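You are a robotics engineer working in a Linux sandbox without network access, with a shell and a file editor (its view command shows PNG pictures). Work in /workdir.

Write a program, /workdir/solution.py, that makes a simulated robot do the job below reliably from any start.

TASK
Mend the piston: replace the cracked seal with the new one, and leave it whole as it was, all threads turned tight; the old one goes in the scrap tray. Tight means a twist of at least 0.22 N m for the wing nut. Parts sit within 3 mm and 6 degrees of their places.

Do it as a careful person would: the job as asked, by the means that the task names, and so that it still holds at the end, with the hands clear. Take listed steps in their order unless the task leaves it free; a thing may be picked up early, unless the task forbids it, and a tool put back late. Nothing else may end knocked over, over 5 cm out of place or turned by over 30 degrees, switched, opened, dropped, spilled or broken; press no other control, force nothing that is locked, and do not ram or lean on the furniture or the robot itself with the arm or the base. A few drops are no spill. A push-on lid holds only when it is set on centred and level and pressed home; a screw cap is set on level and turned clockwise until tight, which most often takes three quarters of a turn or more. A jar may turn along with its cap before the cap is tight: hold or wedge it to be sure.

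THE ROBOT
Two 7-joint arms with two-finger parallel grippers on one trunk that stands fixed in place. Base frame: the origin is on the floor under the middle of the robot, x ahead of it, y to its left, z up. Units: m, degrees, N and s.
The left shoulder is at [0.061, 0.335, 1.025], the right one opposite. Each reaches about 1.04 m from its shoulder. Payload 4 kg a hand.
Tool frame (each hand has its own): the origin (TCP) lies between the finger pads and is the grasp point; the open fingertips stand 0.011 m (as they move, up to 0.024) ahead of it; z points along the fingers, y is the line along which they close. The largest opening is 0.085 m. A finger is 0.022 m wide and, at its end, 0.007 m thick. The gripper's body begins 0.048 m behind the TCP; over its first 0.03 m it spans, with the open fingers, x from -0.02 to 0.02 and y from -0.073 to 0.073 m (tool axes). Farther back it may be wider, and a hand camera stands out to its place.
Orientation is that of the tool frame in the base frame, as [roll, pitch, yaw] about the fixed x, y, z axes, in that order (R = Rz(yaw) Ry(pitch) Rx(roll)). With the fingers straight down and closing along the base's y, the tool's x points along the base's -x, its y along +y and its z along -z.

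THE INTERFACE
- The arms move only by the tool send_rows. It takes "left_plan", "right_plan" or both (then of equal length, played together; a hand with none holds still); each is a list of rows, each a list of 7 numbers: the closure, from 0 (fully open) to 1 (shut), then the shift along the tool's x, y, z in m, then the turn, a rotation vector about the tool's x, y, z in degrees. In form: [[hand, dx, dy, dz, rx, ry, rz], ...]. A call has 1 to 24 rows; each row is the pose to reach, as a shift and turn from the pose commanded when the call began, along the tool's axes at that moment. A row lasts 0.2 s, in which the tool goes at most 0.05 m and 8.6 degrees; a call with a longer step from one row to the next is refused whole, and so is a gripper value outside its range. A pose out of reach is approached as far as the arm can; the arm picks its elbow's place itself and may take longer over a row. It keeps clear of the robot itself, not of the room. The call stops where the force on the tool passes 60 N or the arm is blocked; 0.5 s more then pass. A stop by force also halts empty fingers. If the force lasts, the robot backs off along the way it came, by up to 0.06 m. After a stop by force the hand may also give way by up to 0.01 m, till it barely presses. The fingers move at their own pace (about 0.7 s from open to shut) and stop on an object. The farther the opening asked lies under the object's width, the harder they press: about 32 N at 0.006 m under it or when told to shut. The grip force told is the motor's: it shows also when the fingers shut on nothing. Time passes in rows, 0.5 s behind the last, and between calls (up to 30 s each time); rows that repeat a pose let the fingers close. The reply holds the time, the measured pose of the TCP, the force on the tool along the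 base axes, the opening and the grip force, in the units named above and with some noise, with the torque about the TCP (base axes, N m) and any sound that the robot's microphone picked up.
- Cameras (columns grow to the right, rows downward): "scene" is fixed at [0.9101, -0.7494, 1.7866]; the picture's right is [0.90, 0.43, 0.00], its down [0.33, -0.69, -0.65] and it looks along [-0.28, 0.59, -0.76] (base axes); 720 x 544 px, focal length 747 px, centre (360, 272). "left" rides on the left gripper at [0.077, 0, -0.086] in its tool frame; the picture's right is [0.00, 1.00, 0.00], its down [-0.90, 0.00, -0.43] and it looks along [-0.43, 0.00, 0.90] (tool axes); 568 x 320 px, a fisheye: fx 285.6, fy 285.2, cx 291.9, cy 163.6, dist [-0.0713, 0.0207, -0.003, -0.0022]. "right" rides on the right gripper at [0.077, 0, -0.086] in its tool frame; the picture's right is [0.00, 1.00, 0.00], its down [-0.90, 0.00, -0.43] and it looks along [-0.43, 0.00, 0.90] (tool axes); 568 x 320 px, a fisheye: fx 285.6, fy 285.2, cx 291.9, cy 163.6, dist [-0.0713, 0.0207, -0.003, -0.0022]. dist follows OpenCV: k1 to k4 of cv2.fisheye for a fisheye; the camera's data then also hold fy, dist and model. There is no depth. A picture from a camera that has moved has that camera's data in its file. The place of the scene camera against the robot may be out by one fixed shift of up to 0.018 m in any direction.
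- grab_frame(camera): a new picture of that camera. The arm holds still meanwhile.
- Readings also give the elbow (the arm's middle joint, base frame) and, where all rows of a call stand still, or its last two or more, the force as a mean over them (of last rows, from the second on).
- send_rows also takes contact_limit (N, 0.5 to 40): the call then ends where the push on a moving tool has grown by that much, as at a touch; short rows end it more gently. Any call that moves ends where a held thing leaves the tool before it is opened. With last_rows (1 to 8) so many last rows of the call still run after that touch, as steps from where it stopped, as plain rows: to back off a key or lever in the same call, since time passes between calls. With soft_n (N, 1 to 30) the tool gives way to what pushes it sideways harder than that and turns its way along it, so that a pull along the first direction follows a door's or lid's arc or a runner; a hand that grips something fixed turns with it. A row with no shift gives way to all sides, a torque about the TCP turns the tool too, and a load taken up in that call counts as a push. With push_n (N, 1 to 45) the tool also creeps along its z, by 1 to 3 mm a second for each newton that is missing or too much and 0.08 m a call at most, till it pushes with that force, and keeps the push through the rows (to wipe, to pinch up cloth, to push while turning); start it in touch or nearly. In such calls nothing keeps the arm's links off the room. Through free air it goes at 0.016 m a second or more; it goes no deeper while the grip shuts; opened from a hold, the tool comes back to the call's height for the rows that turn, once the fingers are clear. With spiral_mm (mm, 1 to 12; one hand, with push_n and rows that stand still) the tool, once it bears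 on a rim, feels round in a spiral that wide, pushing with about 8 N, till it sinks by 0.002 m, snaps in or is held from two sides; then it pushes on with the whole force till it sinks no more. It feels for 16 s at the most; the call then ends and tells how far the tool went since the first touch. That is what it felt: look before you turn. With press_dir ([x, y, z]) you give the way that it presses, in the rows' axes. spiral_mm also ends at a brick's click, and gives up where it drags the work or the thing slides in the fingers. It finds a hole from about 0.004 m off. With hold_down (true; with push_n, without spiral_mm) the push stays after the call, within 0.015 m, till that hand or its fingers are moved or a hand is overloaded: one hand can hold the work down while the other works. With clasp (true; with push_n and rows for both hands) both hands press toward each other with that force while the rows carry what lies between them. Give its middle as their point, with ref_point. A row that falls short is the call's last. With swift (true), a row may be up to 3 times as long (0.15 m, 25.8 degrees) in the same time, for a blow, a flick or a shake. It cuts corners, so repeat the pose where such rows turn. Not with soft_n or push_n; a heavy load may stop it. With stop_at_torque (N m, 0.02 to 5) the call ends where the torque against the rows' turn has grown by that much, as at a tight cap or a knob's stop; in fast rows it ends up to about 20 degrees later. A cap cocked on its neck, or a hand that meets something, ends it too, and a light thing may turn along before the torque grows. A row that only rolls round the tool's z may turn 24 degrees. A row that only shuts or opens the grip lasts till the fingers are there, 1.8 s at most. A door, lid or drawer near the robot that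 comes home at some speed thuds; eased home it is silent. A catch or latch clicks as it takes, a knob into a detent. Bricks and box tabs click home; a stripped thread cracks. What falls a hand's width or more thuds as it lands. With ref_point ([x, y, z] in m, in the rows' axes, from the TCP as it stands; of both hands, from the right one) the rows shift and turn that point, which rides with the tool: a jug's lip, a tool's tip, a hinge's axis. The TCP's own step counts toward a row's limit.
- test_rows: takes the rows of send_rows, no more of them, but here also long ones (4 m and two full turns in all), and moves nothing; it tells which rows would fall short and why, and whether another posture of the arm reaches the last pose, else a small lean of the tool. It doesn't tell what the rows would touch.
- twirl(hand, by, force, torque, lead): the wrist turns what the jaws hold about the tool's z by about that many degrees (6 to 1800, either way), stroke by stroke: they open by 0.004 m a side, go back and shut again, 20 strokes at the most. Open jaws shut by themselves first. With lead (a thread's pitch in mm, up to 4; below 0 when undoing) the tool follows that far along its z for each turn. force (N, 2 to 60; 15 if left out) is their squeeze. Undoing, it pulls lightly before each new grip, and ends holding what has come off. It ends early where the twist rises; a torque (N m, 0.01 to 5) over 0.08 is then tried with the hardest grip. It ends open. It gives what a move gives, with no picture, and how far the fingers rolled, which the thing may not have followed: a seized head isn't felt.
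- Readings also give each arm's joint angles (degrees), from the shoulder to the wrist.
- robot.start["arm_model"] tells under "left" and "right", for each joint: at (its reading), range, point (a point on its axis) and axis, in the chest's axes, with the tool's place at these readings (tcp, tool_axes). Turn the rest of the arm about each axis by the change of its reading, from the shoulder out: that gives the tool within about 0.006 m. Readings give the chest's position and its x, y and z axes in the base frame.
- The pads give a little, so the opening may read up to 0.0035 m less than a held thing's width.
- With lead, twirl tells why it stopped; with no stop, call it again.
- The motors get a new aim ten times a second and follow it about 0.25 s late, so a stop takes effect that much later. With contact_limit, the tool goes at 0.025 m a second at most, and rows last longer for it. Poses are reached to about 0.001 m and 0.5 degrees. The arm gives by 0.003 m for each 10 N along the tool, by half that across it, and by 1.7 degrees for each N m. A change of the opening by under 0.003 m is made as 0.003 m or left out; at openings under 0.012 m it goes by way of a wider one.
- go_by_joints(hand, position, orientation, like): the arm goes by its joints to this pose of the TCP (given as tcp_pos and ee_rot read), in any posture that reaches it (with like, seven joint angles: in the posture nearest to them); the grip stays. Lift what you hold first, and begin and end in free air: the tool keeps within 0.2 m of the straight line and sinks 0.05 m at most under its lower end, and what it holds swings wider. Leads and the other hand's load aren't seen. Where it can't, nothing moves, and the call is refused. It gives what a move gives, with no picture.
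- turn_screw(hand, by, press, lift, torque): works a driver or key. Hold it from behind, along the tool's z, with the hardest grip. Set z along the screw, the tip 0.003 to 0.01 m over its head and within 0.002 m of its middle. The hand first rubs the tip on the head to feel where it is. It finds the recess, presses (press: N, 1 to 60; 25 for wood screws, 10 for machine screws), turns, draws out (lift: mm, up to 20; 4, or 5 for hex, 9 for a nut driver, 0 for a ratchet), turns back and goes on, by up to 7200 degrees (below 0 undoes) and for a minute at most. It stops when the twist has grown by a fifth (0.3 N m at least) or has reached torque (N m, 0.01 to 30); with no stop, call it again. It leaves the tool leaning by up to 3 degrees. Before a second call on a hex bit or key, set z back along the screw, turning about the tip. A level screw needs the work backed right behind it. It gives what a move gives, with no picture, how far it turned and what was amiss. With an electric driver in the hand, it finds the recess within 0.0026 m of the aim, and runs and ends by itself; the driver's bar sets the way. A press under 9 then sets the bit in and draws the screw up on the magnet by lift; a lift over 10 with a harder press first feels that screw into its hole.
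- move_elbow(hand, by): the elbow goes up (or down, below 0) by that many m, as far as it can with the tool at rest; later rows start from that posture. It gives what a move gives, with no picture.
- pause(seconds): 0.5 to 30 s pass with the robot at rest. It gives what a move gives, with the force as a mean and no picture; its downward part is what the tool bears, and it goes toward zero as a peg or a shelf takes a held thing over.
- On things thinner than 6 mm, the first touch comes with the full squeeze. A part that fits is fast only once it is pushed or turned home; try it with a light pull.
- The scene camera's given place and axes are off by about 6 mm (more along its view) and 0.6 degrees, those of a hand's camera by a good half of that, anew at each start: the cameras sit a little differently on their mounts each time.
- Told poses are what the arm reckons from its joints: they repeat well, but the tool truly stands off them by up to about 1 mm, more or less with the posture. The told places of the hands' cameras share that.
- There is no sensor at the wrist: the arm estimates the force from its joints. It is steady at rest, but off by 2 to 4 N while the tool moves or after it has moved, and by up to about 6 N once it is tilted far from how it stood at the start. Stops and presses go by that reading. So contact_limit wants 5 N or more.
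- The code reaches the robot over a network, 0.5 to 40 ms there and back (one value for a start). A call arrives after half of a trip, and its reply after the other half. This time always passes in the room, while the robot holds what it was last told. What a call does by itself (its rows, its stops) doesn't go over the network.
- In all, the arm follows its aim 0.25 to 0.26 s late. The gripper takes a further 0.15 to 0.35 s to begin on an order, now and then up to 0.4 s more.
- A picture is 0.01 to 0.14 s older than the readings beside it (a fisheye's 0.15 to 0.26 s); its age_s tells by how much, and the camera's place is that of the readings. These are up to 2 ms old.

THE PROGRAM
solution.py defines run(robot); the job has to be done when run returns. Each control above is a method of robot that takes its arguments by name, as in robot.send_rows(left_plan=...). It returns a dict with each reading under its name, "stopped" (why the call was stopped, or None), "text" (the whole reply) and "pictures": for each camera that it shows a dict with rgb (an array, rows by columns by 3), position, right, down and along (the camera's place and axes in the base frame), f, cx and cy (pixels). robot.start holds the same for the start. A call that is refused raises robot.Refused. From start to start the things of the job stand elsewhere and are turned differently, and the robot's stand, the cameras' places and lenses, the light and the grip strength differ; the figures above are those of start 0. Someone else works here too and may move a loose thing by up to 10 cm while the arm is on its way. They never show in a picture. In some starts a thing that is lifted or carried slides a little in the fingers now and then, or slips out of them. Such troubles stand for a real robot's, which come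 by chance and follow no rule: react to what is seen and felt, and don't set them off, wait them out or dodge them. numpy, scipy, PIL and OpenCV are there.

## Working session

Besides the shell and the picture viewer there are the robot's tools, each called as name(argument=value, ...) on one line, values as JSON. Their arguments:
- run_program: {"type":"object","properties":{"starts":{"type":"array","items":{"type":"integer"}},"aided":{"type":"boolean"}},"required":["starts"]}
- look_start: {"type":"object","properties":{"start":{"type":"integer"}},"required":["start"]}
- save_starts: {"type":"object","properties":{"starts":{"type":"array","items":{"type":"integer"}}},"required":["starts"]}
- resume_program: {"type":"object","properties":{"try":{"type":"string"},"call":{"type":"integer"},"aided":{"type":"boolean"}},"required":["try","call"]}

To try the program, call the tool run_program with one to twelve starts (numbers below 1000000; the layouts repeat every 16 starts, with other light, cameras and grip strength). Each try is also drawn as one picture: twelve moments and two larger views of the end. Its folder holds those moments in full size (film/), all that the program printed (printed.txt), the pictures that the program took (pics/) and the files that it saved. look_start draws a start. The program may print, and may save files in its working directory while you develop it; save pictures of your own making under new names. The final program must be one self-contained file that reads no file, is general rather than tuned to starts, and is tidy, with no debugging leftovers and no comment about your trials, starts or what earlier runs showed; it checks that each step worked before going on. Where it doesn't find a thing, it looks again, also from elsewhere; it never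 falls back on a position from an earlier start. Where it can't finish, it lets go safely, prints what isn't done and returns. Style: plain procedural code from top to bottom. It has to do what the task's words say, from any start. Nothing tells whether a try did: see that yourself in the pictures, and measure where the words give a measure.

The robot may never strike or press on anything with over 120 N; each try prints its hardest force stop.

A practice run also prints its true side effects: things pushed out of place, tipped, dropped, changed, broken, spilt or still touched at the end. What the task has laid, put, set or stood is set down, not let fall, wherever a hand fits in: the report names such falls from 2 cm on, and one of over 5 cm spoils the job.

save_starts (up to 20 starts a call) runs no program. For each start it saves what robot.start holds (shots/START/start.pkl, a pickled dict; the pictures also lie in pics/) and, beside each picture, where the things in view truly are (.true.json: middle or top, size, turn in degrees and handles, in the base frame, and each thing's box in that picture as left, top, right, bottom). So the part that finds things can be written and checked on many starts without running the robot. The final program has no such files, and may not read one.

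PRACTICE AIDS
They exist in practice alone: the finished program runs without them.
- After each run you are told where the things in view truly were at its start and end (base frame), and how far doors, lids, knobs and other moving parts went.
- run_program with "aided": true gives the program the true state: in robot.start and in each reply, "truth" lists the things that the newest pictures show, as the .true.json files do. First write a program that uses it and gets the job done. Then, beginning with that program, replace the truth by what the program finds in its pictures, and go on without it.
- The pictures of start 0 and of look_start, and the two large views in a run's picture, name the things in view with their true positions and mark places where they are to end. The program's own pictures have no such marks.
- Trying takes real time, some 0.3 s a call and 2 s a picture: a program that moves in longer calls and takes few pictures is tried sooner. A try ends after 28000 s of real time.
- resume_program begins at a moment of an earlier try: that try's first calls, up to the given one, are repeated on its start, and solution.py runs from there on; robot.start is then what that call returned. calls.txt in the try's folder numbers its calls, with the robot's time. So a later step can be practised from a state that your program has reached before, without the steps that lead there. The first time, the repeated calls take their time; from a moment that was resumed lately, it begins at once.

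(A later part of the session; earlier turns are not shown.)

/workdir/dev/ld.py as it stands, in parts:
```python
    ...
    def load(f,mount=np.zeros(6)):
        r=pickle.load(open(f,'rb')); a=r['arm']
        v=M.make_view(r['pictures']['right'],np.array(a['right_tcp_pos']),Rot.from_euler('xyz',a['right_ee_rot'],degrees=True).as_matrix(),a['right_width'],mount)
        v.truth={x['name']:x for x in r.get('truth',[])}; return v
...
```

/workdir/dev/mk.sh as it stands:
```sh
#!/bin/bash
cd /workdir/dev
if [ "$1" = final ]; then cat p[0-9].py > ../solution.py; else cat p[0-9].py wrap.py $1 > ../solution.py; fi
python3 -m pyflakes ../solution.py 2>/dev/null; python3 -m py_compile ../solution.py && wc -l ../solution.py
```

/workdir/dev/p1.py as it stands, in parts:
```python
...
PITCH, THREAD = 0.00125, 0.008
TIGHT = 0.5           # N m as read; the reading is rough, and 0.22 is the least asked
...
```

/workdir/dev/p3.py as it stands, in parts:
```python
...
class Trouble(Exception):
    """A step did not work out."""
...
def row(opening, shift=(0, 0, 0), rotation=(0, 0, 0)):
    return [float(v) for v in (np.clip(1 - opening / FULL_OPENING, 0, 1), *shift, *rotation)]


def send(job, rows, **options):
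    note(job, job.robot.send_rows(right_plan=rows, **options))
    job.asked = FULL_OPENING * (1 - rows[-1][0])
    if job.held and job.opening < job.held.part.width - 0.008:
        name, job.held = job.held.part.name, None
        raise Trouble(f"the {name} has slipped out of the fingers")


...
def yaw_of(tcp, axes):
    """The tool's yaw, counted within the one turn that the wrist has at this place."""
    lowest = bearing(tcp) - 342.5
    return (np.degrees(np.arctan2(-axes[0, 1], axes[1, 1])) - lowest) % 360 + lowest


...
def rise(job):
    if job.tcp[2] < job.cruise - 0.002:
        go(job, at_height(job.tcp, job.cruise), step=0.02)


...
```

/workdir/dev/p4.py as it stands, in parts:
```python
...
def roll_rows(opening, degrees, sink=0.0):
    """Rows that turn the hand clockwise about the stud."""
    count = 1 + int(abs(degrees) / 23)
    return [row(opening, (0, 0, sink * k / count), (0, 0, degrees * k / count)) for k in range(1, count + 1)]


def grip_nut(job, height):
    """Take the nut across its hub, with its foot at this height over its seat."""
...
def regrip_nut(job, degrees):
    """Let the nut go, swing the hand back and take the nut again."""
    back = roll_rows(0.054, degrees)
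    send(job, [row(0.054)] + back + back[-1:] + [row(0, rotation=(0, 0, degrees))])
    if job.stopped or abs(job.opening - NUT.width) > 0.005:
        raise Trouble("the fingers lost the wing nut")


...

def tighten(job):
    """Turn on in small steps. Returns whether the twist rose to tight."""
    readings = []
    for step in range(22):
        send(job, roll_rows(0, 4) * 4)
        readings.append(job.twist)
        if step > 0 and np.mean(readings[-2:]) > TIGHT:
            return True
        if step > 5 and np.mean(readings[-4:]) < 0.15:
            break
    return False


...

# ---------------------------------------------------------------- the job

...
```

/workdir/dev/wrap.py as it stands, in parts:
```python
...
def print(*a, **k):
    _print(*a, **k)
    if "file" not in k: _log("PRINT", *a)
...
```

run_program(starts=[0,17,27,30], aided=true)

```text
start 0: the program ran to its end; ended at 493 s after 241 calls; force stops 0; side effects: none; picture: runs/015_start0/film.png
truly, at the start (base frame, m): new seal middle [0.826, -0.158, 0.729], turned 62.0 degrees; backing plate middle [0.677, -0.075, 0.825], turned -43.0 degrees; spacer sleeve middle [0.677, -0.075, 0.835], turned -43.0 degrees; wing nut middle [0.677, -0.075, 0.852], turned -43.0 degrees; cracked seal middle [0.677, -0.075, 0.811], turned -43.0 degrees; scrap top [0.503, 0.046, 0.724], turned -43.0 degrees; scrap tray middle [0.503, 0.046, 0.731], turned -43.0 degrees; piston body middle [0.677, -0.075, 0.791], turned -43.0 degrees
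truly, at the end (base frame, m): new seal middle [0.677, -0.075, 0.811], turned 57.0 degrees; backing plate middle [0.677, -0.075, 0.824], turned -50.0 degrees; spacer sleeve middle [0.677, -0.075, 0.835], turned -50.0 degrees; wing nut middle [0.677, -0.075, 0.852], turned -118.0 degrees; cracked seal middle [0.503, 0.046, 0.733], turned -28.0 degrees; scrap top [0.503, 0.046, 0.724], turned -43.0 degrees; piston body middle [0.677, -0.075, 0.791], turned -45.0 degrees; scrap tray middle [0.503, 0.046, 0.731], turned -43.0 degrees
The piston has its new seal, and the cracked one lies in the scrap tray.
calls 241 clock 492.9 real 681

start 17: the program ran to its end; ended at 502 s after 247 calls; force stops 0; side effects: none; picture: runs/015_start17/film.png
truly, at the start (base frame, m): new seal middle [0.89, -0.235, 0.729], turned -134.0 degrees; backing plate middle [0.677, -0.075, 0.825], turned -43.0 degrees; spacer sleeve middle [0.677, -0.075, 0.835], turned -43.0 degrees; wing nut middle [0.677, -0.075, 0.852], turned -43.0 degrees; cracked seal middle [0.677, -0.075, 0.811], turned -43.0 degrees; scrap top [0.503, 0.047, 0.724], turned -43.0 degrees; scrap tray middle [0.503, 0.047, 0.731], turned -43.0 degrees; piston body middle [0.677, -0.075, 0.791], turned -43.0 degrees; piston leaflet middle [0.769, 0.054, 0.853], turned -47.0 degrees
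truly, at the end (base frame, m): new seal middle [0.677, -0.074, 0.811], turned -138.0 degrees; backing plate middle [0.677, -0.075, 0.824], turned -53.0 degrees; spacer sleeve middle [0.677, -0.075, 0.835], turned -53.0 degrees; wing nut middle [0.677, -0.075, 0.852], turned -129.0 degrees; cracked seal middle [0.501, 0.048, 0.733], turned -42.0 degrees; scrap top [0.503, 0.047, 0.724], turned -43.0 degrees; piston body middle [0.677, -0.075, 0.791], turned -45.0 degrees; scrap tray middle [0.503, 0.047, 0.731], turned -43.0 degrees; piston leaflet middle [0.769, 0.054, 0.853], turned -47.0 degrees
The piston has its new seal, and the cracked one lies in the scrap tray.
calls 247 clock 502.4 real 693

start 27: the program ran to its end; ended at 510 s after 246 calls; force stops 0; side effects: none; picture: runs/015_start27/film.png
truly, at the start (base frame, m): new seal middle [0.605, -0.129, 0.729], turned -81.0 degrees; backing plate middle [0.677, -0.075, 0.825], turned -43.0 degrees; spacer sleeve middle [0.677, -0.075, 0.835], turned -43.0 degrees; wing nut middle [0.677, -0.075, 0.852], turned -43.0 degrees; cracked seal middle [0.677, -0.075, 0.811], turned -43.0 degrees; scrap top [0.503, 0.047, 0.724], turned -43.0 degrees; piston body middle [0.677, -0.075, 0.791], turned -43.0 degrees; scrap tray middle [0.503, 0.047, 0.731], turned -43.0 degrees
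truly, at the end (base frame, m): new seal middle [0.677, -0.075, 0.811], turned -85.0 degrees; backing plate middle [0.676, -0.075, 0.824], turned -66.0 degrees; spacer sleeve middle [0.676, -0.075, 0.835], turned -54.0 degrees; wing nut middle [0.677, -0.075, 0.852], turned -123.0 degrees; cracked seal middle [0.503, 0.045, 0.733], turned -28.0 degrees; scrap top [0.503, 0.047, 0.724], turned -43.0 degrees; piston body middle [0.677, -0.075, 0.791], turned -45.0 degrees; scrap tray middle [0.503, 0.047, 0.731], turned -43.0 degrees; piston leaflet middle [0.824, 0.027, 0.853], turned -36.0 degrees
The piston has its new seal, and the cracked one lies in the scrap tray.
calls 246 clock 509.9 real 728

start 30: the program ran to its end; ended at 536 s after 280 calls; force stops 0; side effects: none; picture: runs/015_start30/film.png
truly, at the start (base frame, m): new seal middle [0.617, -0.004, 0.729], turned 28.0 degrees; backing plate middle [0.677, -0.075, 0.825], turned -43.0 degrees; spacer sleeve middle [0.677, -0.075, 0.835], turned -43.0 degrees; wing nut middle [0.677, -0.075, 0.852], turned -43.0 degrees; cracked seal middle [0.677, -0.075, 0.811], turned -43.0 degrees; scrap top [0.503, 0.046, 0.724], turned -43.0 degrees; scrap tray middle [0.503, 0.046, 0.731], turned -43.0 degrees; piston body middle [0.677, -0.075, 0.791], turned -43.0 degrees
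truly, at the end (base frame, m): new seal middle [0.677, -0.075, 0.811], turned 24.0 degrees; backing plate middle [0.676, -0.075, 0.824], turned -46.0 degrees; spacer sleeve middle [0.676, -0.075, 0.835], turned -50.0 degrees; wing nut middle [0.677, -0.075, 0.852], turned -116.0 degrees; cracked seal middle [0.5, 0.047, 0.733], turned -48.0 degrees; scrap top [0.503, 0.046, 0.724], turned -43.0 degrees; piston body middle [0.677, -0.075, 0.791], turned -45.0 degrees; scrap tray middle [0.503, 0.046, 0.731], turned -43.0 degrees; piston leaflet middle [0.832, 0.014, 0.853], turned -49.0 degrees
Trying again: the backing plate has slipped out of the fingers.
The piston has its new seal, and the cracked one lies in the scrap tray.
calls 280 clock 536.0 real 708
```

View /workdir/runs/015_start30/film.png

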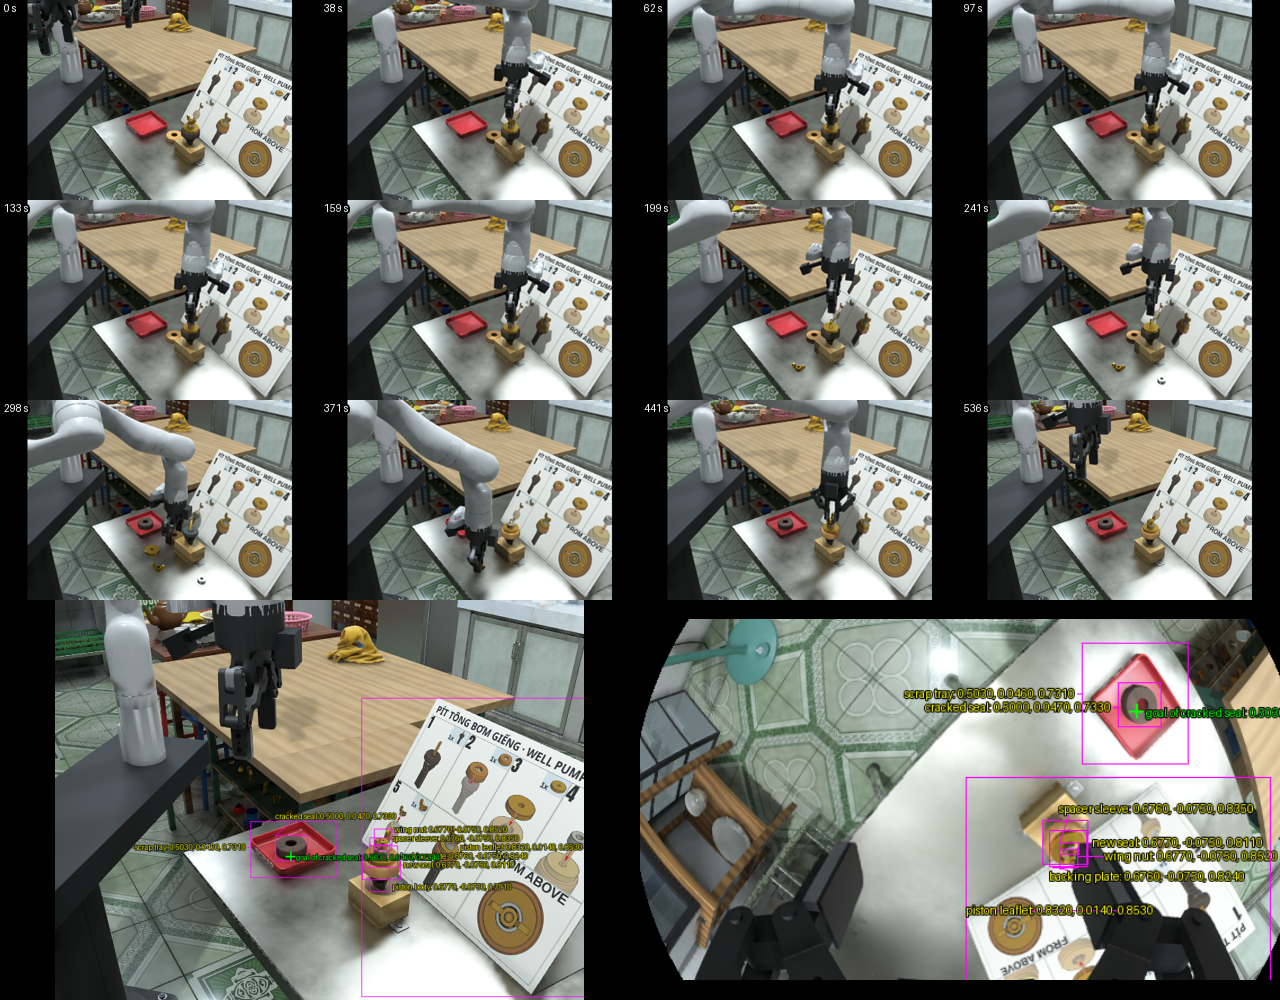

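```bash
cd /workdir; cat w/lg.sh; for s in 0 17; do echo == $s; w/lg.sh 015_start$s | awk '/screw_nut/ && !/unscrew/ {f=1} f' | cut -c1-200 | tail -32; done
```

```text
#!/bin/bash
sed -e "s/right joints allow a turn about the tool's z of: \[[^]]*\]//" -e "s/{'contact_limit': 6}/CL/" -e 's/ send / /' -e 's/(right hand): the//' -e 's/; the commanded.*//' -e 's/, /,/g' /workdir/runs/$1/log.txt
== 0
212  394.7 {'stop_at_torque': 0.3} [677.1,-74.5,873.8] [-179.8,0.0,-2.1] w 0.0165 F [1.1,-0.1,0.0] Mz -0.1 j7 -7.6
213  400.1  [677.0,-74.4,874.3] [-179.9,0.1,178.1] w 0.0165 F [-0.1,1.0,-0.7] Mz -0.06 j7 137.6
214  405.7 {'stop_at_torque': 0.3} [677.1,-74.6,873.7] [-179.9,0.1,-2.0] w 0.0165 F [-0.1,0.8,-0.5] Mz -0.08 j7 -7.6
215  411.1  [677.1,-74.4,873.1] [-180.0,0.0,178.1] w 0.0165 F [-0.2,0.5,-0.2] Mz 0.14 j7 137.8
216  414.2 {'stop_at_torque': 0.3} [677.0,-74.3,872.6] [180.0,0.1,-2.1] w 0.0165 F [0.9,1.0,-1.2] Mz 0.12 j7 -7.6
217  419.2  [677.3,-74.3,873.0] [179.9,-0.1,177.9] w 0.0165 F [0.3,2.3,0.8] Mz 0.09 j7 137.8
218  422.4 {'stop_at_torque': 0.3} [676.9,-74.4,873.5] [-180.0,0.0,-1.9] w 0.0151 F [0.3,-0.7,1.3] Mz -0.01 j7 -8.5
219  427.7  [677.1,-74.6,873.0] [-180.0,0.0,177.9] w 0.0151 F [0.3,0.3,-1.8] Mz 0.11 j7 137.1
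220  430.8 {'stop_at_torque': 0.3} [676.7,-74.3,872.2] [180.0,0.0,-2.4] w 0.0151 F [0.1,0.6,0.3] Mz 0.09 j7 -8.0
221  436.4  [676.5,-74.3,871.3] [-179.8,-0.2,177.5] w 0.0151 F [0.8,2.2,-0.8] Mz 0.17 j7 137.2
222  439.5 {'stop_at_torque': 0.3} [677.2,-74.4,870.7] [-179.9,0.0,-2.0] w 0.0151 F [0.5,-0.2,0.0] Mz 0.02 j7 -7.3
223  444.9  [677.1,-74.3,871.2] [180.0,0.1,178.1] w 0.0151 F [0.5,0.8,-1.1] Mz 0.11 j7 137.5
224  448.0 {'stop_at_torque': 0.3} [677.0,-74.0,870.7] [179.8,0.1,-2.1] w 0.0151 F [-1.2,0.4,-0.4] Mz -0.06 j7 -7.4
225  453.2  [677.2,-74.3,870.8] [179.9,-0.2,178.1] w 0.0151 F [-0.8,1.0,-0.8] Mz -0.1 j7 137.9
226  458.4 {'stop_at_torque': 0.3} [676.7,-74.4,870.2] [-179.9,0.1,-1.9] w 0.0151 F [0.7,1.5,-0.1] Mz 0.01 j7 -8.1
227  463.6  [677.1,-74.3,869.9] [-179.9,0.1,178.2] w 0.0151 F [-0.9,0.4,-1.3] Mz 0.0 j7 136.9
228  467.9 {'stop_at_torque': 0.3} [676.6,-74.5,869.3] [-179.9,0.1,-2.3] w 0.0151 F [0.8,0.9,-0.4] Mz -0.02 j7 -7.7
229  473.2  [677.3,-74.0,869.1] [-179.9,0.1,177.7] w 0.0151 F [0.6,1.5,-0.4] Mz 0.1 j7 137.1
230  475.5 {'stop_at_torque': 0.3} [677.0,-74.8,868.7] [-179.6,-0.1,66.8] w 0.0151 F [0.8,0.4,-1.0] Mz 0.15 j7 53.5 stopped in row 6  torque grew by the amount asked
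230  475.5 >> tighten
231  476.8  [676.9,-74.8,868.7] [-179.5,-0.1,63.0] w 0.0151 F [0.5,0.7,-1.2] Mz 0.21 j7 50.0
232  478.1  [676.9,-74.7,868.7] [-179.4,-0.1,59.4] w 0.0157 F [0.0,0.9,0.1] Mz 0.31 j7 46.5
233  479.4  [676.9,-74.7,868.7] [-179.4,-0.1,55.4] w 0.0157 F [0.1,1.4,-0.2] Mz 0.27 j7 42.8
234  480.7  [676.9,-74.7,868.7] [-179.4,-0.1,51.6] w 0.0157 F [0.3,0.6,0.3] Mz 0.31 j7 39.2
235  482.0  [676.9,-74.7,868.7] [-179.4,-0.2,47.4] w 0.0157 F [0.5,1.4,-1.2] Mz 0.37 j7 35.3
236  483.3  [676.9,-74.7,868.7] [-179.4,-0.2,43.6] w 0.0157 F [-1.2,0.4,0.1] Mz 0.42 j7 31.8
237  484.6  [676.9,-74.5,868.7] [-179.6,-0.1,39.5] w 0.0159 F [-0.3,-1.3,0.8] Mz 0.56 j7 27.8
238  485.9  [676.8,-74.6,868.7] [-179.6,-0.1,35.8] w 0.0159 F [-0.5,1.5,-1.5] Mz 0.55 j7 24.3
239  487.4  [676.9,-74.5,868.6] [-179.5,0.4,34.7] w 0.054 F [-0.6,1.4,-1.5] Mz 0.03 j7 23.0
240  488.5  [676.7,-75.2,911.0] [-179.5,0.2,34.8] w 0.054 F [0.4,1.3,-1.0] Mz -0.07 j7 21.8
240  488.5 PRINT The piston has its new seal,and the cracked one lies in the scrap tray.
241  492.9  [529.5,-199.6,1060.1] [180.0,0.1,-179.9] w 0.0848 F [0.2,2.2,-1.3] Mz 0.14 j7 164.7
== 17
219  424.4 {'stop_at_torque': 0.3} [677.2,-74.9,872.8] [-180.0,-0.3,-2.8] w 0.0151 F [1.2,0.4,0.1] Mz -0.03 j7 -7.9
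220  429.7  [677.0,-74.5,873.1] [-179.9,0.0,177.4] w 0.0151 F [-0.4,-1.4,0.5] Mz 0.07 j7 137.2
221  432.8 {'stop_at_torque': 0.3} [677.3,-74.6,872.7] [179.8,-0.2,-2.0] w 0.0151 F [0.1,-0.9,-0.8] Mz 0.06 j7 -8.5
222  438.1  [677.2,-74.8,872.3] [-179.8,-0.2,178.2] w 0.0151 F [-2.6,-1.4,1.3] Mz -0.05 j7 137.6
223  441.4 {'stop_at_torque': 0.3} [677.3,-75.0,872.0] [-179.9,-0.2,-2.2] w 0.0151 F [-0.2,-0.8,-0.3] Mz -0.03 j7 -7.5
224  446.6  [677.6,-74.7,871.3] [-179.8,-0.2,178.0] w 0.0155 F [0.6,-0.7,0.9] Mz -0.16 j7 137.8
225  451.1 {'stop_at_torque': 0.3} [677.6,-74.7,871.0] [-180.0,0.0,-2.1] w 0.0151 F [-1.4,-0.1,1.5] Mz -0.07 j7 -7.5
226  456.6  [677.4,-75.0,871.8] [-179.8,0.1,177.8] w 0.0151 F [-1.6,-2.7,2.5] Mz -0.2 j7 137.4
227  461.7 {'stop_at_torque': 0.3} [677.7,-75.0,871.4] [179.9,0.0,-2.3] w 0.0151 F [0.3,-2.3,3.1] Mz -0.13 j7 -7.7
228  466.9  [677.4,-75.1,870.7] [-179.8,0.2,178.0] w 0.0151 F [-1.1,-0.2,-0.5] Mz -0.16 j7 137.4
229  470.8 {'stop_at_torque': 0.3} [677.3,-75.0,870.4] [179.9,0.2,-2.1] w 0.0151 F [-0.1,-2.4,1.2] Mz -0.33 j7 -8.6
230  476.1  [676.7,-75.0,869.8] [-179.8,0.0,177.6] w 0.0151 F [-0.5,1.1,2.0] Mz -0.15 j7 137.6
231  478.7 {'stop_at_torque': 0.3} [677.5,-74.3,869.8] [-180.0,0.0,87.1] w 0.0151 F [-0.5,-1.5,-1.1] Mz -0.15 j7 70.2 stopped in row 5  torque grew by the amount asked
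231  478.7 >> tighten
232  480.0  [677.4,-74.5,869.8] [180.0,0.0,83.7] w 0.0151 F [-2.4,-2.0,-0.4] Mz 0.05 j7 66.9
233  481.3  [677.4,-74.5,869.8] [179.9,0.0,79.6] w 0.0155 F [-0.2,0.1,-0.4] Mz 0.17 j7 63.1
234  482.6  [677.4,-74.5,869.8] [179.8,0.0,75.6] w 0.0155 F [-0.9,0.2,-1.5] Mz 0.22 j7 59.3
235  483.9  [677.5,-74.5,869.8] [180.0,0.2,71.7] w 0.0155 F [-3.1,-0.2,-0.1] Mz 0.1 j7 55.5
236  485.2  [677.5,-74.5,869.8] [179.9,0.1,67.9] w 0.0155 F [-2.5,-0.3,0.6] Mz -0.03 j7 51.9
237  486.5  [677.5,-74.6,869.8] [179.9,0.0,63.6] w 0.0155 F [-2.7,-1.3,0.1] Mz 0.16 j7 48.0
238  487.8  [677.5,-74.5,869.8] [179.8,0.0,59.8] w 0.0155 F [-1.5,0.7,1.4] Mz 0.09 j7 44.4
239  488.8 {'stop_at_torque': 0.3} [677.7,-75.0,869.6] [-179.9,0.2,42.9] w 0.0151 F [-2.0,0.0,0.4] Mz -0.1 j7 31.7 stopped in row 2  torque grew by the amount asked
239  488.8 >> tighten
240  490.1  [677.7,-74.9,869.6] [-179.9,0.1,39.5] w 0.0151 F [-2.2,0.2,0.0] Mz -0.06 j7 28.4
241  491.4  [677.6,-75.0,869.7] [180.0,0.2,36.2] w 0.0155 F [-2.2,-0.5,1.7] Mz 0.26 j7 25.2
242  492.8  [677.5,-75.0,869.7] [-180.0,0.2,32.3] w 0.0158 F [-4.1,-0.5,0.4] Mz 0.37 j7 21.6
243  494.1  [677.5,-75.0,869.7] [179.9,0.2,28.2] w 0.0158 F [-2.4,-1.6,0.2] Mz 0.46 j7 17.6
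244  495.4  [677.5,-75.0,869.6] [179.9,0.1,24.2] w 0.0166 F [-2.7,-2.5,-0.8] Mz 0.61 j7 13.8
245  496.7  [677.5,-75.0,869.6] [179.9,0.1,23.2] w 0.054 F [-1.4,-0.8,1.1] Mz -0.15 j7 12.9
246  497.8  [678.2,-74.9,911.9] [179.9,0.1,23.2] w 0.054 F [-0.2,-0.7,-0.1] Mz -0.22 j7 11.4
246  497.8 PRINT The piston has its new seal,and the cracked one lies in the scrap tray.
247  502.4  [530.1,-200.8,1058.9] [179.7,-0.3,179.9] w 0.0853 F [-2.2,0.9,-1.0] Mz -0.29 j7 165.6
```

```bash
cd /workdir; for s in 0 17 27 30; do echo == $s; w/lg.sh 015_start$s | grep -B3 -A7 '>> screw_nut' | cut -c1-190; w/lg.sh 015_start$s | grep -A7 '>> unscrew_nut' | cut -c1-190; done
```

```text
== 0
199  355.5  [676.3,-73.7,911.1] [180.0,0.2,-25.0] w 0.0284 F [0.7,1.0,-1.5] Mz -0.02 j7 -51.7
200  356.5 paus {'seconds': 0.5} [676.5,-73.8,910.8] [180.0,0.2,-25.0] w 0.0284 F [0.6,0.9,-1.2] Mz -0.02 j7 -51.7
201  356.5    find wing nut [677.1,-74.0,849.3] err [0.1,1.0,0.3] axis [0.0,0.0] yaw 155 true (-25.0,0) score 0.44 0.1s
201  356.5 >> screw_nut
202  361.3  [677.2,-72.9,908.6] [-179.7,0.1,139.4] w 0.0537 F [-0.3,0.1,-1.1] Mz 0.12 j7 104.8
203  362.4  [677.1,-74.0,907.4] [179.7,0.1,154.8] w 0.0537 F [0.3,0.9,-0.9] Mz 0.02 j7 119.3
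204  364.5 CL [677.2,-74.3,876.3] [179.8,0.1,155.4] w 0.0537 F [1.7,0.5,0.7] Mz 0.14 j7 118.8
205  366.2  [677.3,-74.2,876.4] [-180.0,-0.1,155.4] w 0.0165 F [0.1,0.7,-0.4] Mz 0.04 j7 119.0
206  369.0 {'stop_at_torque': 0.3} [676.9,-74.0,875.8] [-180.0,0.2,-1.7] w 0.0165 F [-0.4,0.6,-1.2] Mz -0.03 j7 -7.0
207  374.2  [677.3,-74.1,876.2] [-179.8,0.1,178.3] w 0.0165 F [-0.6,1.3,0.0] Mz -0.03 j7 137.5
208  377.3 {'stop_at_torque': 0.3} [676.9,-74.1,875.4] [180.0,0.1,-2.1] w 0.0165 F [-0.9,-0.8,-0.6] Mz -0.04 j7 -8.3
 26   36.6 >> unscrew_nut
 27   41.3  [677.5,-73.6,899.4] [-180.0,0.0,136.6] w 0.0543 F [0.0,0.0,0.4] Mz 0.17 j7 102.0
 28   43.4 CL [677.0,-73.9,868.9] [-179.9,0.0,136.4] w 0.054 F [0.9,0.8,1.8] Mz -0.01 j7 100.8
 29   45.0  [677.0,-73.8,869.0] [-180.0,0.0,136.4] w 0.0165 F [0.7,0.9,1.8] Mz -0.04 j7 100.8
 30   46.1  [676.7,-74.2,869.4] [180.0,0.1,178.1] w 0.0165 F [-1.6,0.1,1.3] Mz 0.09 j7 135.3
 31   51.6  [676.8,-74.3,869.2] [-179.8,0.0,-2.2] w 0.0165 F [-0.9,-0.2,-0.1] Mz 0.08 j7 -5.7
 32   54.8  [677.2,-74.0,870.3] [179.9,0.1,177.8] w 0.0165 F [-0.2,-1.6,2.5] Mz 0.17 j7 136.4
 33   59.9  [676.6,-73.6,869.3] [-180.0,0.1,-2.4] w 0.0165 F [-1.6,-1.2,-0.3] Mz -0.1 j7 -7.6
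== 17
200  354.8  [677.9,-74.8,911.2] [179.8,-0.2,-24.3] w 0.0284 F [-2.9,-0.4,-0.1] Mz -0.31 j7 -48.2
201  355.8 paus {'seconds': 0.5} [678.0,-75.0,910.7] [179.8,-0.2,-24.3] w 0.0284 F [-2.1,0.2,-0.7] Mz -0.27 j7 -48.2
202  355.8    find wing nut [678.1,-75.1,849.7] err [1.1,-0.1,0.7] axis [0.0,0.0] yaw 155 true (-25.0,0) score 0.42 0.1s
202  355.8 >> screw_nut
203  360.6  [678.0,-74.5,908.3] [-179.8,-0.1,139.8] w 0.0536 F [-1.1,0.4,-0.2] Mz 0.02 j7 108.0
204  361.5  [678.2,-76.4,908.1] [179.7,0.3,155.3] w 0.0536 F [0.5,-1.1,-1.1] Mz -0.08 j7 122.5
205  363.6 CL [677.4,-74.3,876.8] [-179.9,-0.2,155.2] w 0.0536 F [-1.2,1.5,1.9] Mz -0.14 j7 121.6
206  365.6  [677.4,-74.6,876.5] [-179.8,-0.2,155.2] w 0.0169 F [-2.1,0.5,1.7] Mz -0.09 j7 121.6
207  368.5 {'stop_at_torque': 0.3} [677.5,-74.6,876.4] [-180.0,0.2,-2.5] w 0.0169 F [-1.1,0.8,0.4] Mz -0.14 j7 -8.1
208  374.8  [677.0,-74.8,877.3] [-179.7,-0.1,177.8] w 0.0166 F [-0.3,-1.3,2.0] Mz -0.1 j7 137.7
209  377.9 {'stop_at_torque': 0.3} [677.2,-75.0,877.0] [180.0,-0.2,-2.0] w 0.0166 F [0.3,-1.6,3.6] Mz -0.04 j7 -7.4
 26   34.7 >> unscrew_nut
 27   39.3  [678.4,-75.6,900.3] [179.7,0.0,135.7] w 0.0544 F [-2.8,0.3,0.0] Mz -0.12 j7 101.3
 28   41.4 CL [677.6,-75.2,868.1] [-179.8,-0.2,136.0] w 0.0544 F [-1.8,-0.5,0.1] Mz -0.04 j7 100.7
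 29   42.9  [677.6,-74.8,868.6] [-179.6,0.1,136.0] w 0.0169 F [-1.1,-1.1,-1.6] Mz -0.08 j7 100.6
 30   44.1  [677.1,-75.4,869.1] [-179.7,-0.1,178.0] w 0.0169 F [0.1,-1.2,1.1] Mz 0.03 j7 135.5
 31   49.9  [676.9,-75.5,868.8] [179.9,0.2,-2.2] w 0.0169 F [-2.2,1.1,0.2] Mz -0.02 j7 -6.1
 32   53.0  [677.4,-75.5,869.6] [-179.7,0.2,177.9] w 0.0169 F [-0.1,0.1,-0.5] Mz -0.12 j7 136.4
 33   58.5  [677.5,-75.4,869.6] [179.8,0.2,-2.2] w 0.0169 F [-1.7,0.0,0.4] Mz 0.04 j7 -7.4
== 27
203  377.5  [677.3,-74.8,910.6] [179.9,0.0,154.2] w 0.0288 F [-0.8,0.3,0.2] Mz -0.14 j7 118.1
204  378.6 paus {'seconds': 0.5} [677.7,-75.1,909.7] [179.9,0.0,154.2] w 0.0288 F [-1.0,-0.2,-0.1] Mz -0.14 j7 118.1
205  378.6    find wing nut [677.1,-75.4,849.0] err [0.1,-0.4,-0.0] axis [0.0,0.0] yaw 154 true (-25.0,0) score 0.45 0.1s
205  378.6 >> screw_nut
206  379.9  [676.6,-75.0,906.8] [179.9,0.0,154.2] w 0.054 F [-0.9,0.4,0.8] Mz -0.13 j7 117.8
207  382.0 CL [677.2,-75.1,876.6] [180.0,0.0,154.2] w 0.0536 F [-1.5,-0.9,0.5] Mz -0.04 j7 116.7
208  383.4  [677.0,-74.9,877.0] [180.0,0.0,154.2] w 0.0169 F [-1.0,-1.3,0.4] Mz 0.0 j7 116.8
209  386.2 {'stop_at_torque': 0.3} [676.8,-75.0,876.9] [-179.9,0.0,-2.1] w 0.0166 F [-0.4,-0.6,-0.2] Mz -0.06 j7 -6.8
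210  391.5  [677.1,-74.6,876.4] [179.8,-0.1,178.0] w 0.0169 F [-0.6,0.5,0.0] Mz 0.02 j7 137.4
211  394.7 {'stop_at_torque': 0.3} [677.1,-74.4,876.3] [179.8,0.1,-2.3] w 0.0166 F [-2.3,-0.5,0.6] Mz -0.09 j7 -8.4
212  400.0  [678.1,-74.5,876.3] [-180.0,0.0,177.8] w 0.0166 F [-1.0,-0.7,0.5] Mz -0.1 j7 137.5
 26   36.0 >> unscrew_nut
 27   40.7  [677.5,-74.9,900.4] [180.0,0.3,136.1] w 0.0544 F [-0.9,0.9,0.4] Mz 0.03 j7 101.3
 28   42.9 CL [677.5,-74.1,870.5] [-179.9,-0.3,135.9] w 0.0544 F [-0.3,0.4,-0.4] Mz 0.01 j7 100.5
 29   44.3  [677.0,-74.5,869.6] [-179.8,-0.3,136.0] w 0.0166 F [-0.7,-0.1,-1.1] Mz -0.04 j7 100.5
 30   45.4  [676.7,-75.0,870.2] [179.9,-0.1,177.6] w 0.0166 F [-0.7,-0.5,0.3] Mz -0.06 j7 135.2
 31   51.3  [676.6,-74.7,869.7] [-179.9,0.4,-2.6] w 0.0169 F [-3.5,0.1,-1.2] Mz -0.05 j7 -6.4
 32   54.5  [677.6,-74.7,870.4] [-179.9,-0.1,177.7] w 0.0166 F [-2.4,-0.1,-1.3] Mz -0.03 j7 136.5
 33   60.6  [677.3,-74.5,871.3] [179.9,0.1,-2.4] w 0.0166 F [-0.9,-1.1,-0.4] Mz -0.01 j7 -7.5
== 30
224  383.9  [676.5,-74.8,911.3] [-179.9,0.0,175.4] w 0.0283 F [-1.5,0.2,-1.0] Mz -0.04 j7 138.6
225  384.9 paus {'seconds': 0.5} [676.5,-74.7,911.3] [-179.9,0.0,175.4] w 0.0283 F [-0.8,0.7,-0.8] Mz -0.06 j7 138.6
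226  384.9    find wing nut [676.3,-75.1,850.0] err [-0.7,-0.1,1.0] axis [0.0,0.0] yaw 175 true (-5.0,0) score 0.42 0.1s
226  384.9 >> screw_nut
227  386.2  [676.6,-75.6,908.0] [-179.9,0.0,175.4] w 0.0536 F [-0.9,0.8,0.2] Mz -0.1 j7 138.5
228  388.3 CL [677.2,-75.6,876.9] [-179.8,0.0,175.4] w 0.0536 F [-1.4,1.9,0.5] Mz -0.16 j7 137.3
229  389.8  [677.1,-75.4,877.9] [-179.8,0.0,175.4] w 0.0163 F [-1.4,2.1,-0.1] Mz -0.23 j7 137.3
230  395.7 {'stop_at_torque': 0.3} [677.0,-75.2,877.2] [-179.9,0.0,-2.4] w 0.0163 F [-0.5,-0.2,-0.1] Mz -0.09 j7 -9.3
231  401.0  [677.7,-75.6,877.0] [179.8,-0.1,177.9] w 0.0163 F [-0.6,0.9,0.3] Mz 0.02 j7 138.3
232  404.2 {'stop_at_torque': 0.3} [677.1,-74.7,876.2] [179.9,0.1,-1.8] w 0.0163 F [-1.3,1.3,-0.3] Mz -0.18 j7 -8.0
233  409.5  [677.3,-75.0,876.5] [179.9,-0.1,178.0] w 0.0163 F [-0.5,1.3,-0.2] Mz -0.01 j7 137.6
 26   39.0 >> unscrew_nut
 27   43.7  [676.9,-74.7,900.0] [180.0,0.0,136.4] w 0.0544 F [-0.1,0.1,0.7] Mz -0.05 j7 101.9
 28   45.8 CL [676.7,-75.6,868.5] [-179.9,0.0,136.3] w 0.0544 F [-0.5,1.4,1.0] Mz 0.03 j7 100.8
 29   47.3  [676.7,-75.5,868.8] [-179.9,0.0,136.3] w 0.0168 F [-0.7,1.4,1.0] Mz 0.01 j7 100.8
 30   48.5  [676.8,-75.5,869.0] [-179.8,0.0,177.7] w 0.0168 F [-0.1,0.6,-0.5] Mz -0.1 j7 135.2
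 31   53.9  [676.7,-75.3,868.8] [179.9,0.2,-2.2] w 0.0168 F [-0.7,0.8,-0.9] Mz -0.17 j7 -5.9
 32   57.2  [677.3,-75.5,869.9] [-179.9,0.1,177.5] w 0.0168 F [-1.7,0.5,-0.3] Mz -0.08 j7 136.2
 33   62.4  [676.6,-75.2,870.0] [179.8,0.2,-2.4] w 0.0168 F [-0.2,1.9,-1.5] Mz -0.05 j7 -7.2
```

```bash
cd /workdir; w/lg.sh 015_start30 | grep -B22 -A12 'PRINT Trying' | cut -c1-190; ls runs/015_start30 | head -5; cat runs/015_start30/printed.txt; python3 - <<'E'
import pickle,glob
f=sorted(glob.glob('/workdir/runs/015_start30/v*.pkl'))[-1]
d=pickle.load(open(f,'rb'))
for t in d['truth']: print(t)
E
```

```text
 84  201.4    find spacer sleeve [726.7,-186.3,885.0] err [0.7,-0.3,1.0] axis [1.1,-0.0] yaw 0 true (-43.0,0) score 0.53 0.2s
 84  201.4 >> set_down
 85  203.5  [726.4,-185.2,775.2] [180.0,0.3,178.1] w 0.0236 F [-1.6,-0.3,-0.6] Mz -0.15 j7 146.7
 86  206.1 CL [727.0,-184.2,746.4] [180.0,0.3,178.1] w 0.0236 F [-1.5,1.0,1.4] Mz -0.06 j7 146.4 stopped in row 10  force on the tool changed by as much as was asked
 86  206.1    table 721.0
 87  207.2  [727.0,-184.2,746.3] [180.0,0.3,178.1] w 0.0364 F [-1.4,0.9,1.3] Mz -0.05 j7 146.4
 88  208.3  [727.0,-185.2,800.6] [180.0,0.2,178.2] w 0.0364 F [-0.5,1.5,-0.3] Mz -0.08 j7 147.8
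 89  209.3 paus {'seconds': 0.5} [727.3,-185.2,801.0] [180.0,0.3,178.1] w 0.0364 F [-0.9,0.4,-0.1] Mz -0.04 j7 147.8
 90  209.3    find spacer sleeve [727.0,-184.6,720.8] err [0.0,-0.6,0.8] axis [0.0,0.0] yaw 0 true (-43.0,0) score 0.61 0.0s
 90  209.3 >> pick_up backing plate
 91  211.1  [727.8,-185.2,911.1] [-180.0,-0.1,178.1] w 0.0364 F [-0.4,0.6,-1.5] Mz -0.17 j7 153.5
 92  212.6  [677.6,-75.6,911.7] [-179.8,0.1,177.6] w 0.0624 F [-1.1,0.4,-0.4] Mz -0.11 j7 139.3
 93  213.3  [676.9,-74.2,898.9] [180.0,0.0,177.7] w 0.0624 F [-0.3,-0.2,2.1] Mz -0.11 j7 138.7
 94  214.3 paus {'seconds': 0.5} [676.8,-74.3,899.0] [180.0,0.0,177.7] w 0.0624 F [-0.5,-0.2,2.0] Mz -0.11 j7 138.7
 95  214.3    find backing plate [676.8,-75.1,820.8] err [-0.2,-0.1,0.8] axis [0.0,0.0] yaw 0 true (-42.0,0) score 0.48 0.1s
 96  215.2  [676.9,-75.5,898.8] [180.0,0.0,177.7] w 0.0624 F [-0.9,0.5,1.4] Mz -0.1 j7 138.8
 97  218.5 CL [676.1,-74.6,843.6] [-180.0,0.0,178.2] w 0.0624 F [-0.4,0.7,0.3] Mz -0.17 j7 136.4
 98  220.1  [676.1,-74.7,843.9] [179.9,0.0,178.2] w 0.0473 F [-0.6,1.0,0.5] Mz -0.17 j7 136.4
 99  221.4  [677.3,-75.0,856.1] [179.9,0.0,178.2] w 0.0473 F [-1.3,2.0,-2.2] Mz -0.25 j7 137.0
100  222.5  [676.9,-74.7,911.9] [179.9,0.0,178.2] w 0.0456 F [-1.3,1.1,-1.2] Mz -0.21 j7 139.7
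100  222.5 >> set_aside
101  223.0  [671.3,-75.3,912.0] [179.9,0.2,178.2] w 0.0156 F [0.4,0.4,-1.4] Mz -0.1 j7 138.4 stopped in row 1  held thing left the tool
101  223.0 PRINT Trying again: the backing plate has slipped out of the fingers.
101  223.0 >> look_for backing plate
102  225.2  [528.8,-279.8,1059.9] [179.7,9.9,-179.9] w 0.0852 F [-1.0,2.2,0.2] Mz -0.26 j7 144.8
103  226.3 paus {'seconds': 0.5} [529.7,-279.9,1059.9] [-179.8,10.1,-179.8] w 0.0852 F [-1.7,1.8,-0.3] Mz -0.24 j7 144.6
105  227.2  [529.9,-210.2,1059.9] [179.8,9.8,179.7] w 0.0852 F [-1.2,-0.4,-1.1] Mz -0.05 j7 136.3
106  228.2 paus {'seconds': 0.5} [529.7,-209.9,1060.0] [179.6,9.8,179.8] w 0.0852 F [-1.5,0.3,-1.1] Mz -0.03 j7 136.5
108  229.1  [530.9,-140.3,1060.0] [-179.9,9.9,179.7] w 0.0852 F [-0.5,-0.3,-0.8] Mz -0.09 j7 128.9
109  230.2 paus {'seconds': 0.5} [530.6,-140.3,1060.0] [180.0,9.9,179.8] w 0.0852 F [-1.2,0.3,0.4] Mz -0.05 j7 128.9
111  231.1  [530.0,-69.7,1059.9] [-179.7,10.3,179.9] w 0.0852 F [-1.6,0.1,-0.1] Mz -0.2 j7 122.2
112  232.1 paus {'seconds': 0.5} [530.0,-70.1,1059.7] [-179.8,10.4,179.9] w 0.0852 F [-1.4,0.3,0.1] Mz -0.17 j7 122.2
114  233.0  [529.2,-0.3,1060.0] [-179.7,9.8,-179.7] w 0.0852 F [-0.8,0.0,-1.1] Mz -0.24 j7 119.3
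115  234.0 paus {'seconds': 0.5} [529.0,0.1,1059.9] [-179.8,9.9,-179.7] w 0.0852 F [-1.4,-0.1,-0.9] Mz -0.2 j7 119.3
116  234.0    tray ([503.0,42.8,721.0],[-0.0,-3.2,1.0]) 1.0s
calls.txt
film
film.png
log.txt
pics
Trying again: the backing plate has slipped out of the fingers.
The piston has its new seal, and the cracked one lies in the scrap tray.
calls 280 clock 536.0 real 708
{'name': 'new seal', 'centre': [0.678, -0.075, 0.811], 'size': [0.059, 0.059, 0.018], 'yaw': 28.0, 'tilt': 0, 'foot_top_z': [0.802, 0.82]}
{'name': 'backing plate', 'centre': [0.677, -0.075, 0.825], 'size': [0.048, 0.048, 0.009], 'yaw': -40.0, 'tilt': 0, 'foot_top_z': [0.82, 0.829]}
{'name': 'spacer sleeve', 'centre': [0.676, -0.075, 0.835], 'size': [0.024, 0.024, 0.012], 'yaw': -43.0, 'tilt': 0, 'foot_top_z': [0.829, 0.841]}
{'name': 'wing nut', 'centre': [0.677, -0.075, 0.86], 'size': [0.042, 0.018, 0.023], 'yaw': -5.0, 'tilt': 0, 'foot_top_z': [0.849, 0.871]}
{'name': 'cracked seal', 'centre': [0.5, 0.047, 0.733], 'size': [0.059, 0.059, 0.018], 'yaw': -48.0, 'tilt': 0, 'foot_top_z': [0.724, 0.742]}
{'name': 'scrap', 'top': [0.503, 0.046, 0.724], 'size': [0.114, 0.114], 'yaw': -43.0}
{'name': 'piston body', 'centre': [0.677, -0.075, 0.791], 'size': [0.049, 0.049, 0.13], 'yaw': -43.0, 'tilt': 0, 'foot_top_z': [0.726, 0.856]}
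{'name': 'piston leaflet', 'centre': [0.832, 0.014, 0.853], 'size': [0.42, 0.193, 0.265], 'yaw': -49.0, 'tilt': 0, 'foot_top_z': [0.72, 0.986]}
{'name': 'scrap tray', 'centre': [0.503, 0.046, 0.731], 'size': [0.12, 0.12, 0.022], 'yaw': -43.0, 'tilt': 0, 'foot_top_z': [0.72, 0.742]}
```

```bash
cd /workdir; python3 - <<'E'
import re
p='/workdir/dev/p4.py'; s=open(p).read()
a=s.index('def tighten(job):'); b=s.index('# ---------------------------------------------------------------- the job')
s=s[:a]+'''def tighten(job, zero):
    """Turn on in small steps. Returns whether the twist rose to tight over this reading."""
    twists = []
    for step in range(22):
        send(job, roll_rows(0, 4) * 4)
        twists.append(job.twist - zero)
        if step > 0 and np.mean(twists[-2:]) > TIGHT:
            return True
        if step > 5 and np.mean(twists[-4:]) < 0.1:
            break
    return False


def screw_nut(job):
    """Run the nut down in half turns and tighten it."""
    yaw = grip_nut(job, THREAD)
    end, sunk, idle = job.home_yaw - 180, 0.0, [job.twist]
    for _ in range(22):
        sink = min(PITCH * (yaw - end) / 360, THREAD - sunk)
        send(job, roll_rows(0, yaw - end, sink), stop_at_torque=0.3)
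        sunk += sink
        if not job.stopped:
            idle.append(job.twist)
        elif tighten(job, np.median(idle[-6:])):
            send(job, [row(0.054)])
            return rise(job)
        yaw = yaw_of(job.tcp, job.axes)
        if yaw < end + 20:
            regrip_nut(job, -180)
            yaw += 180
    raise Trouble("the wing nut does not take the thread")


'''+s[b:]
open(p,'w').write(s)
E
dev/mk.sh
```

```text
1058 ../solution.py
```

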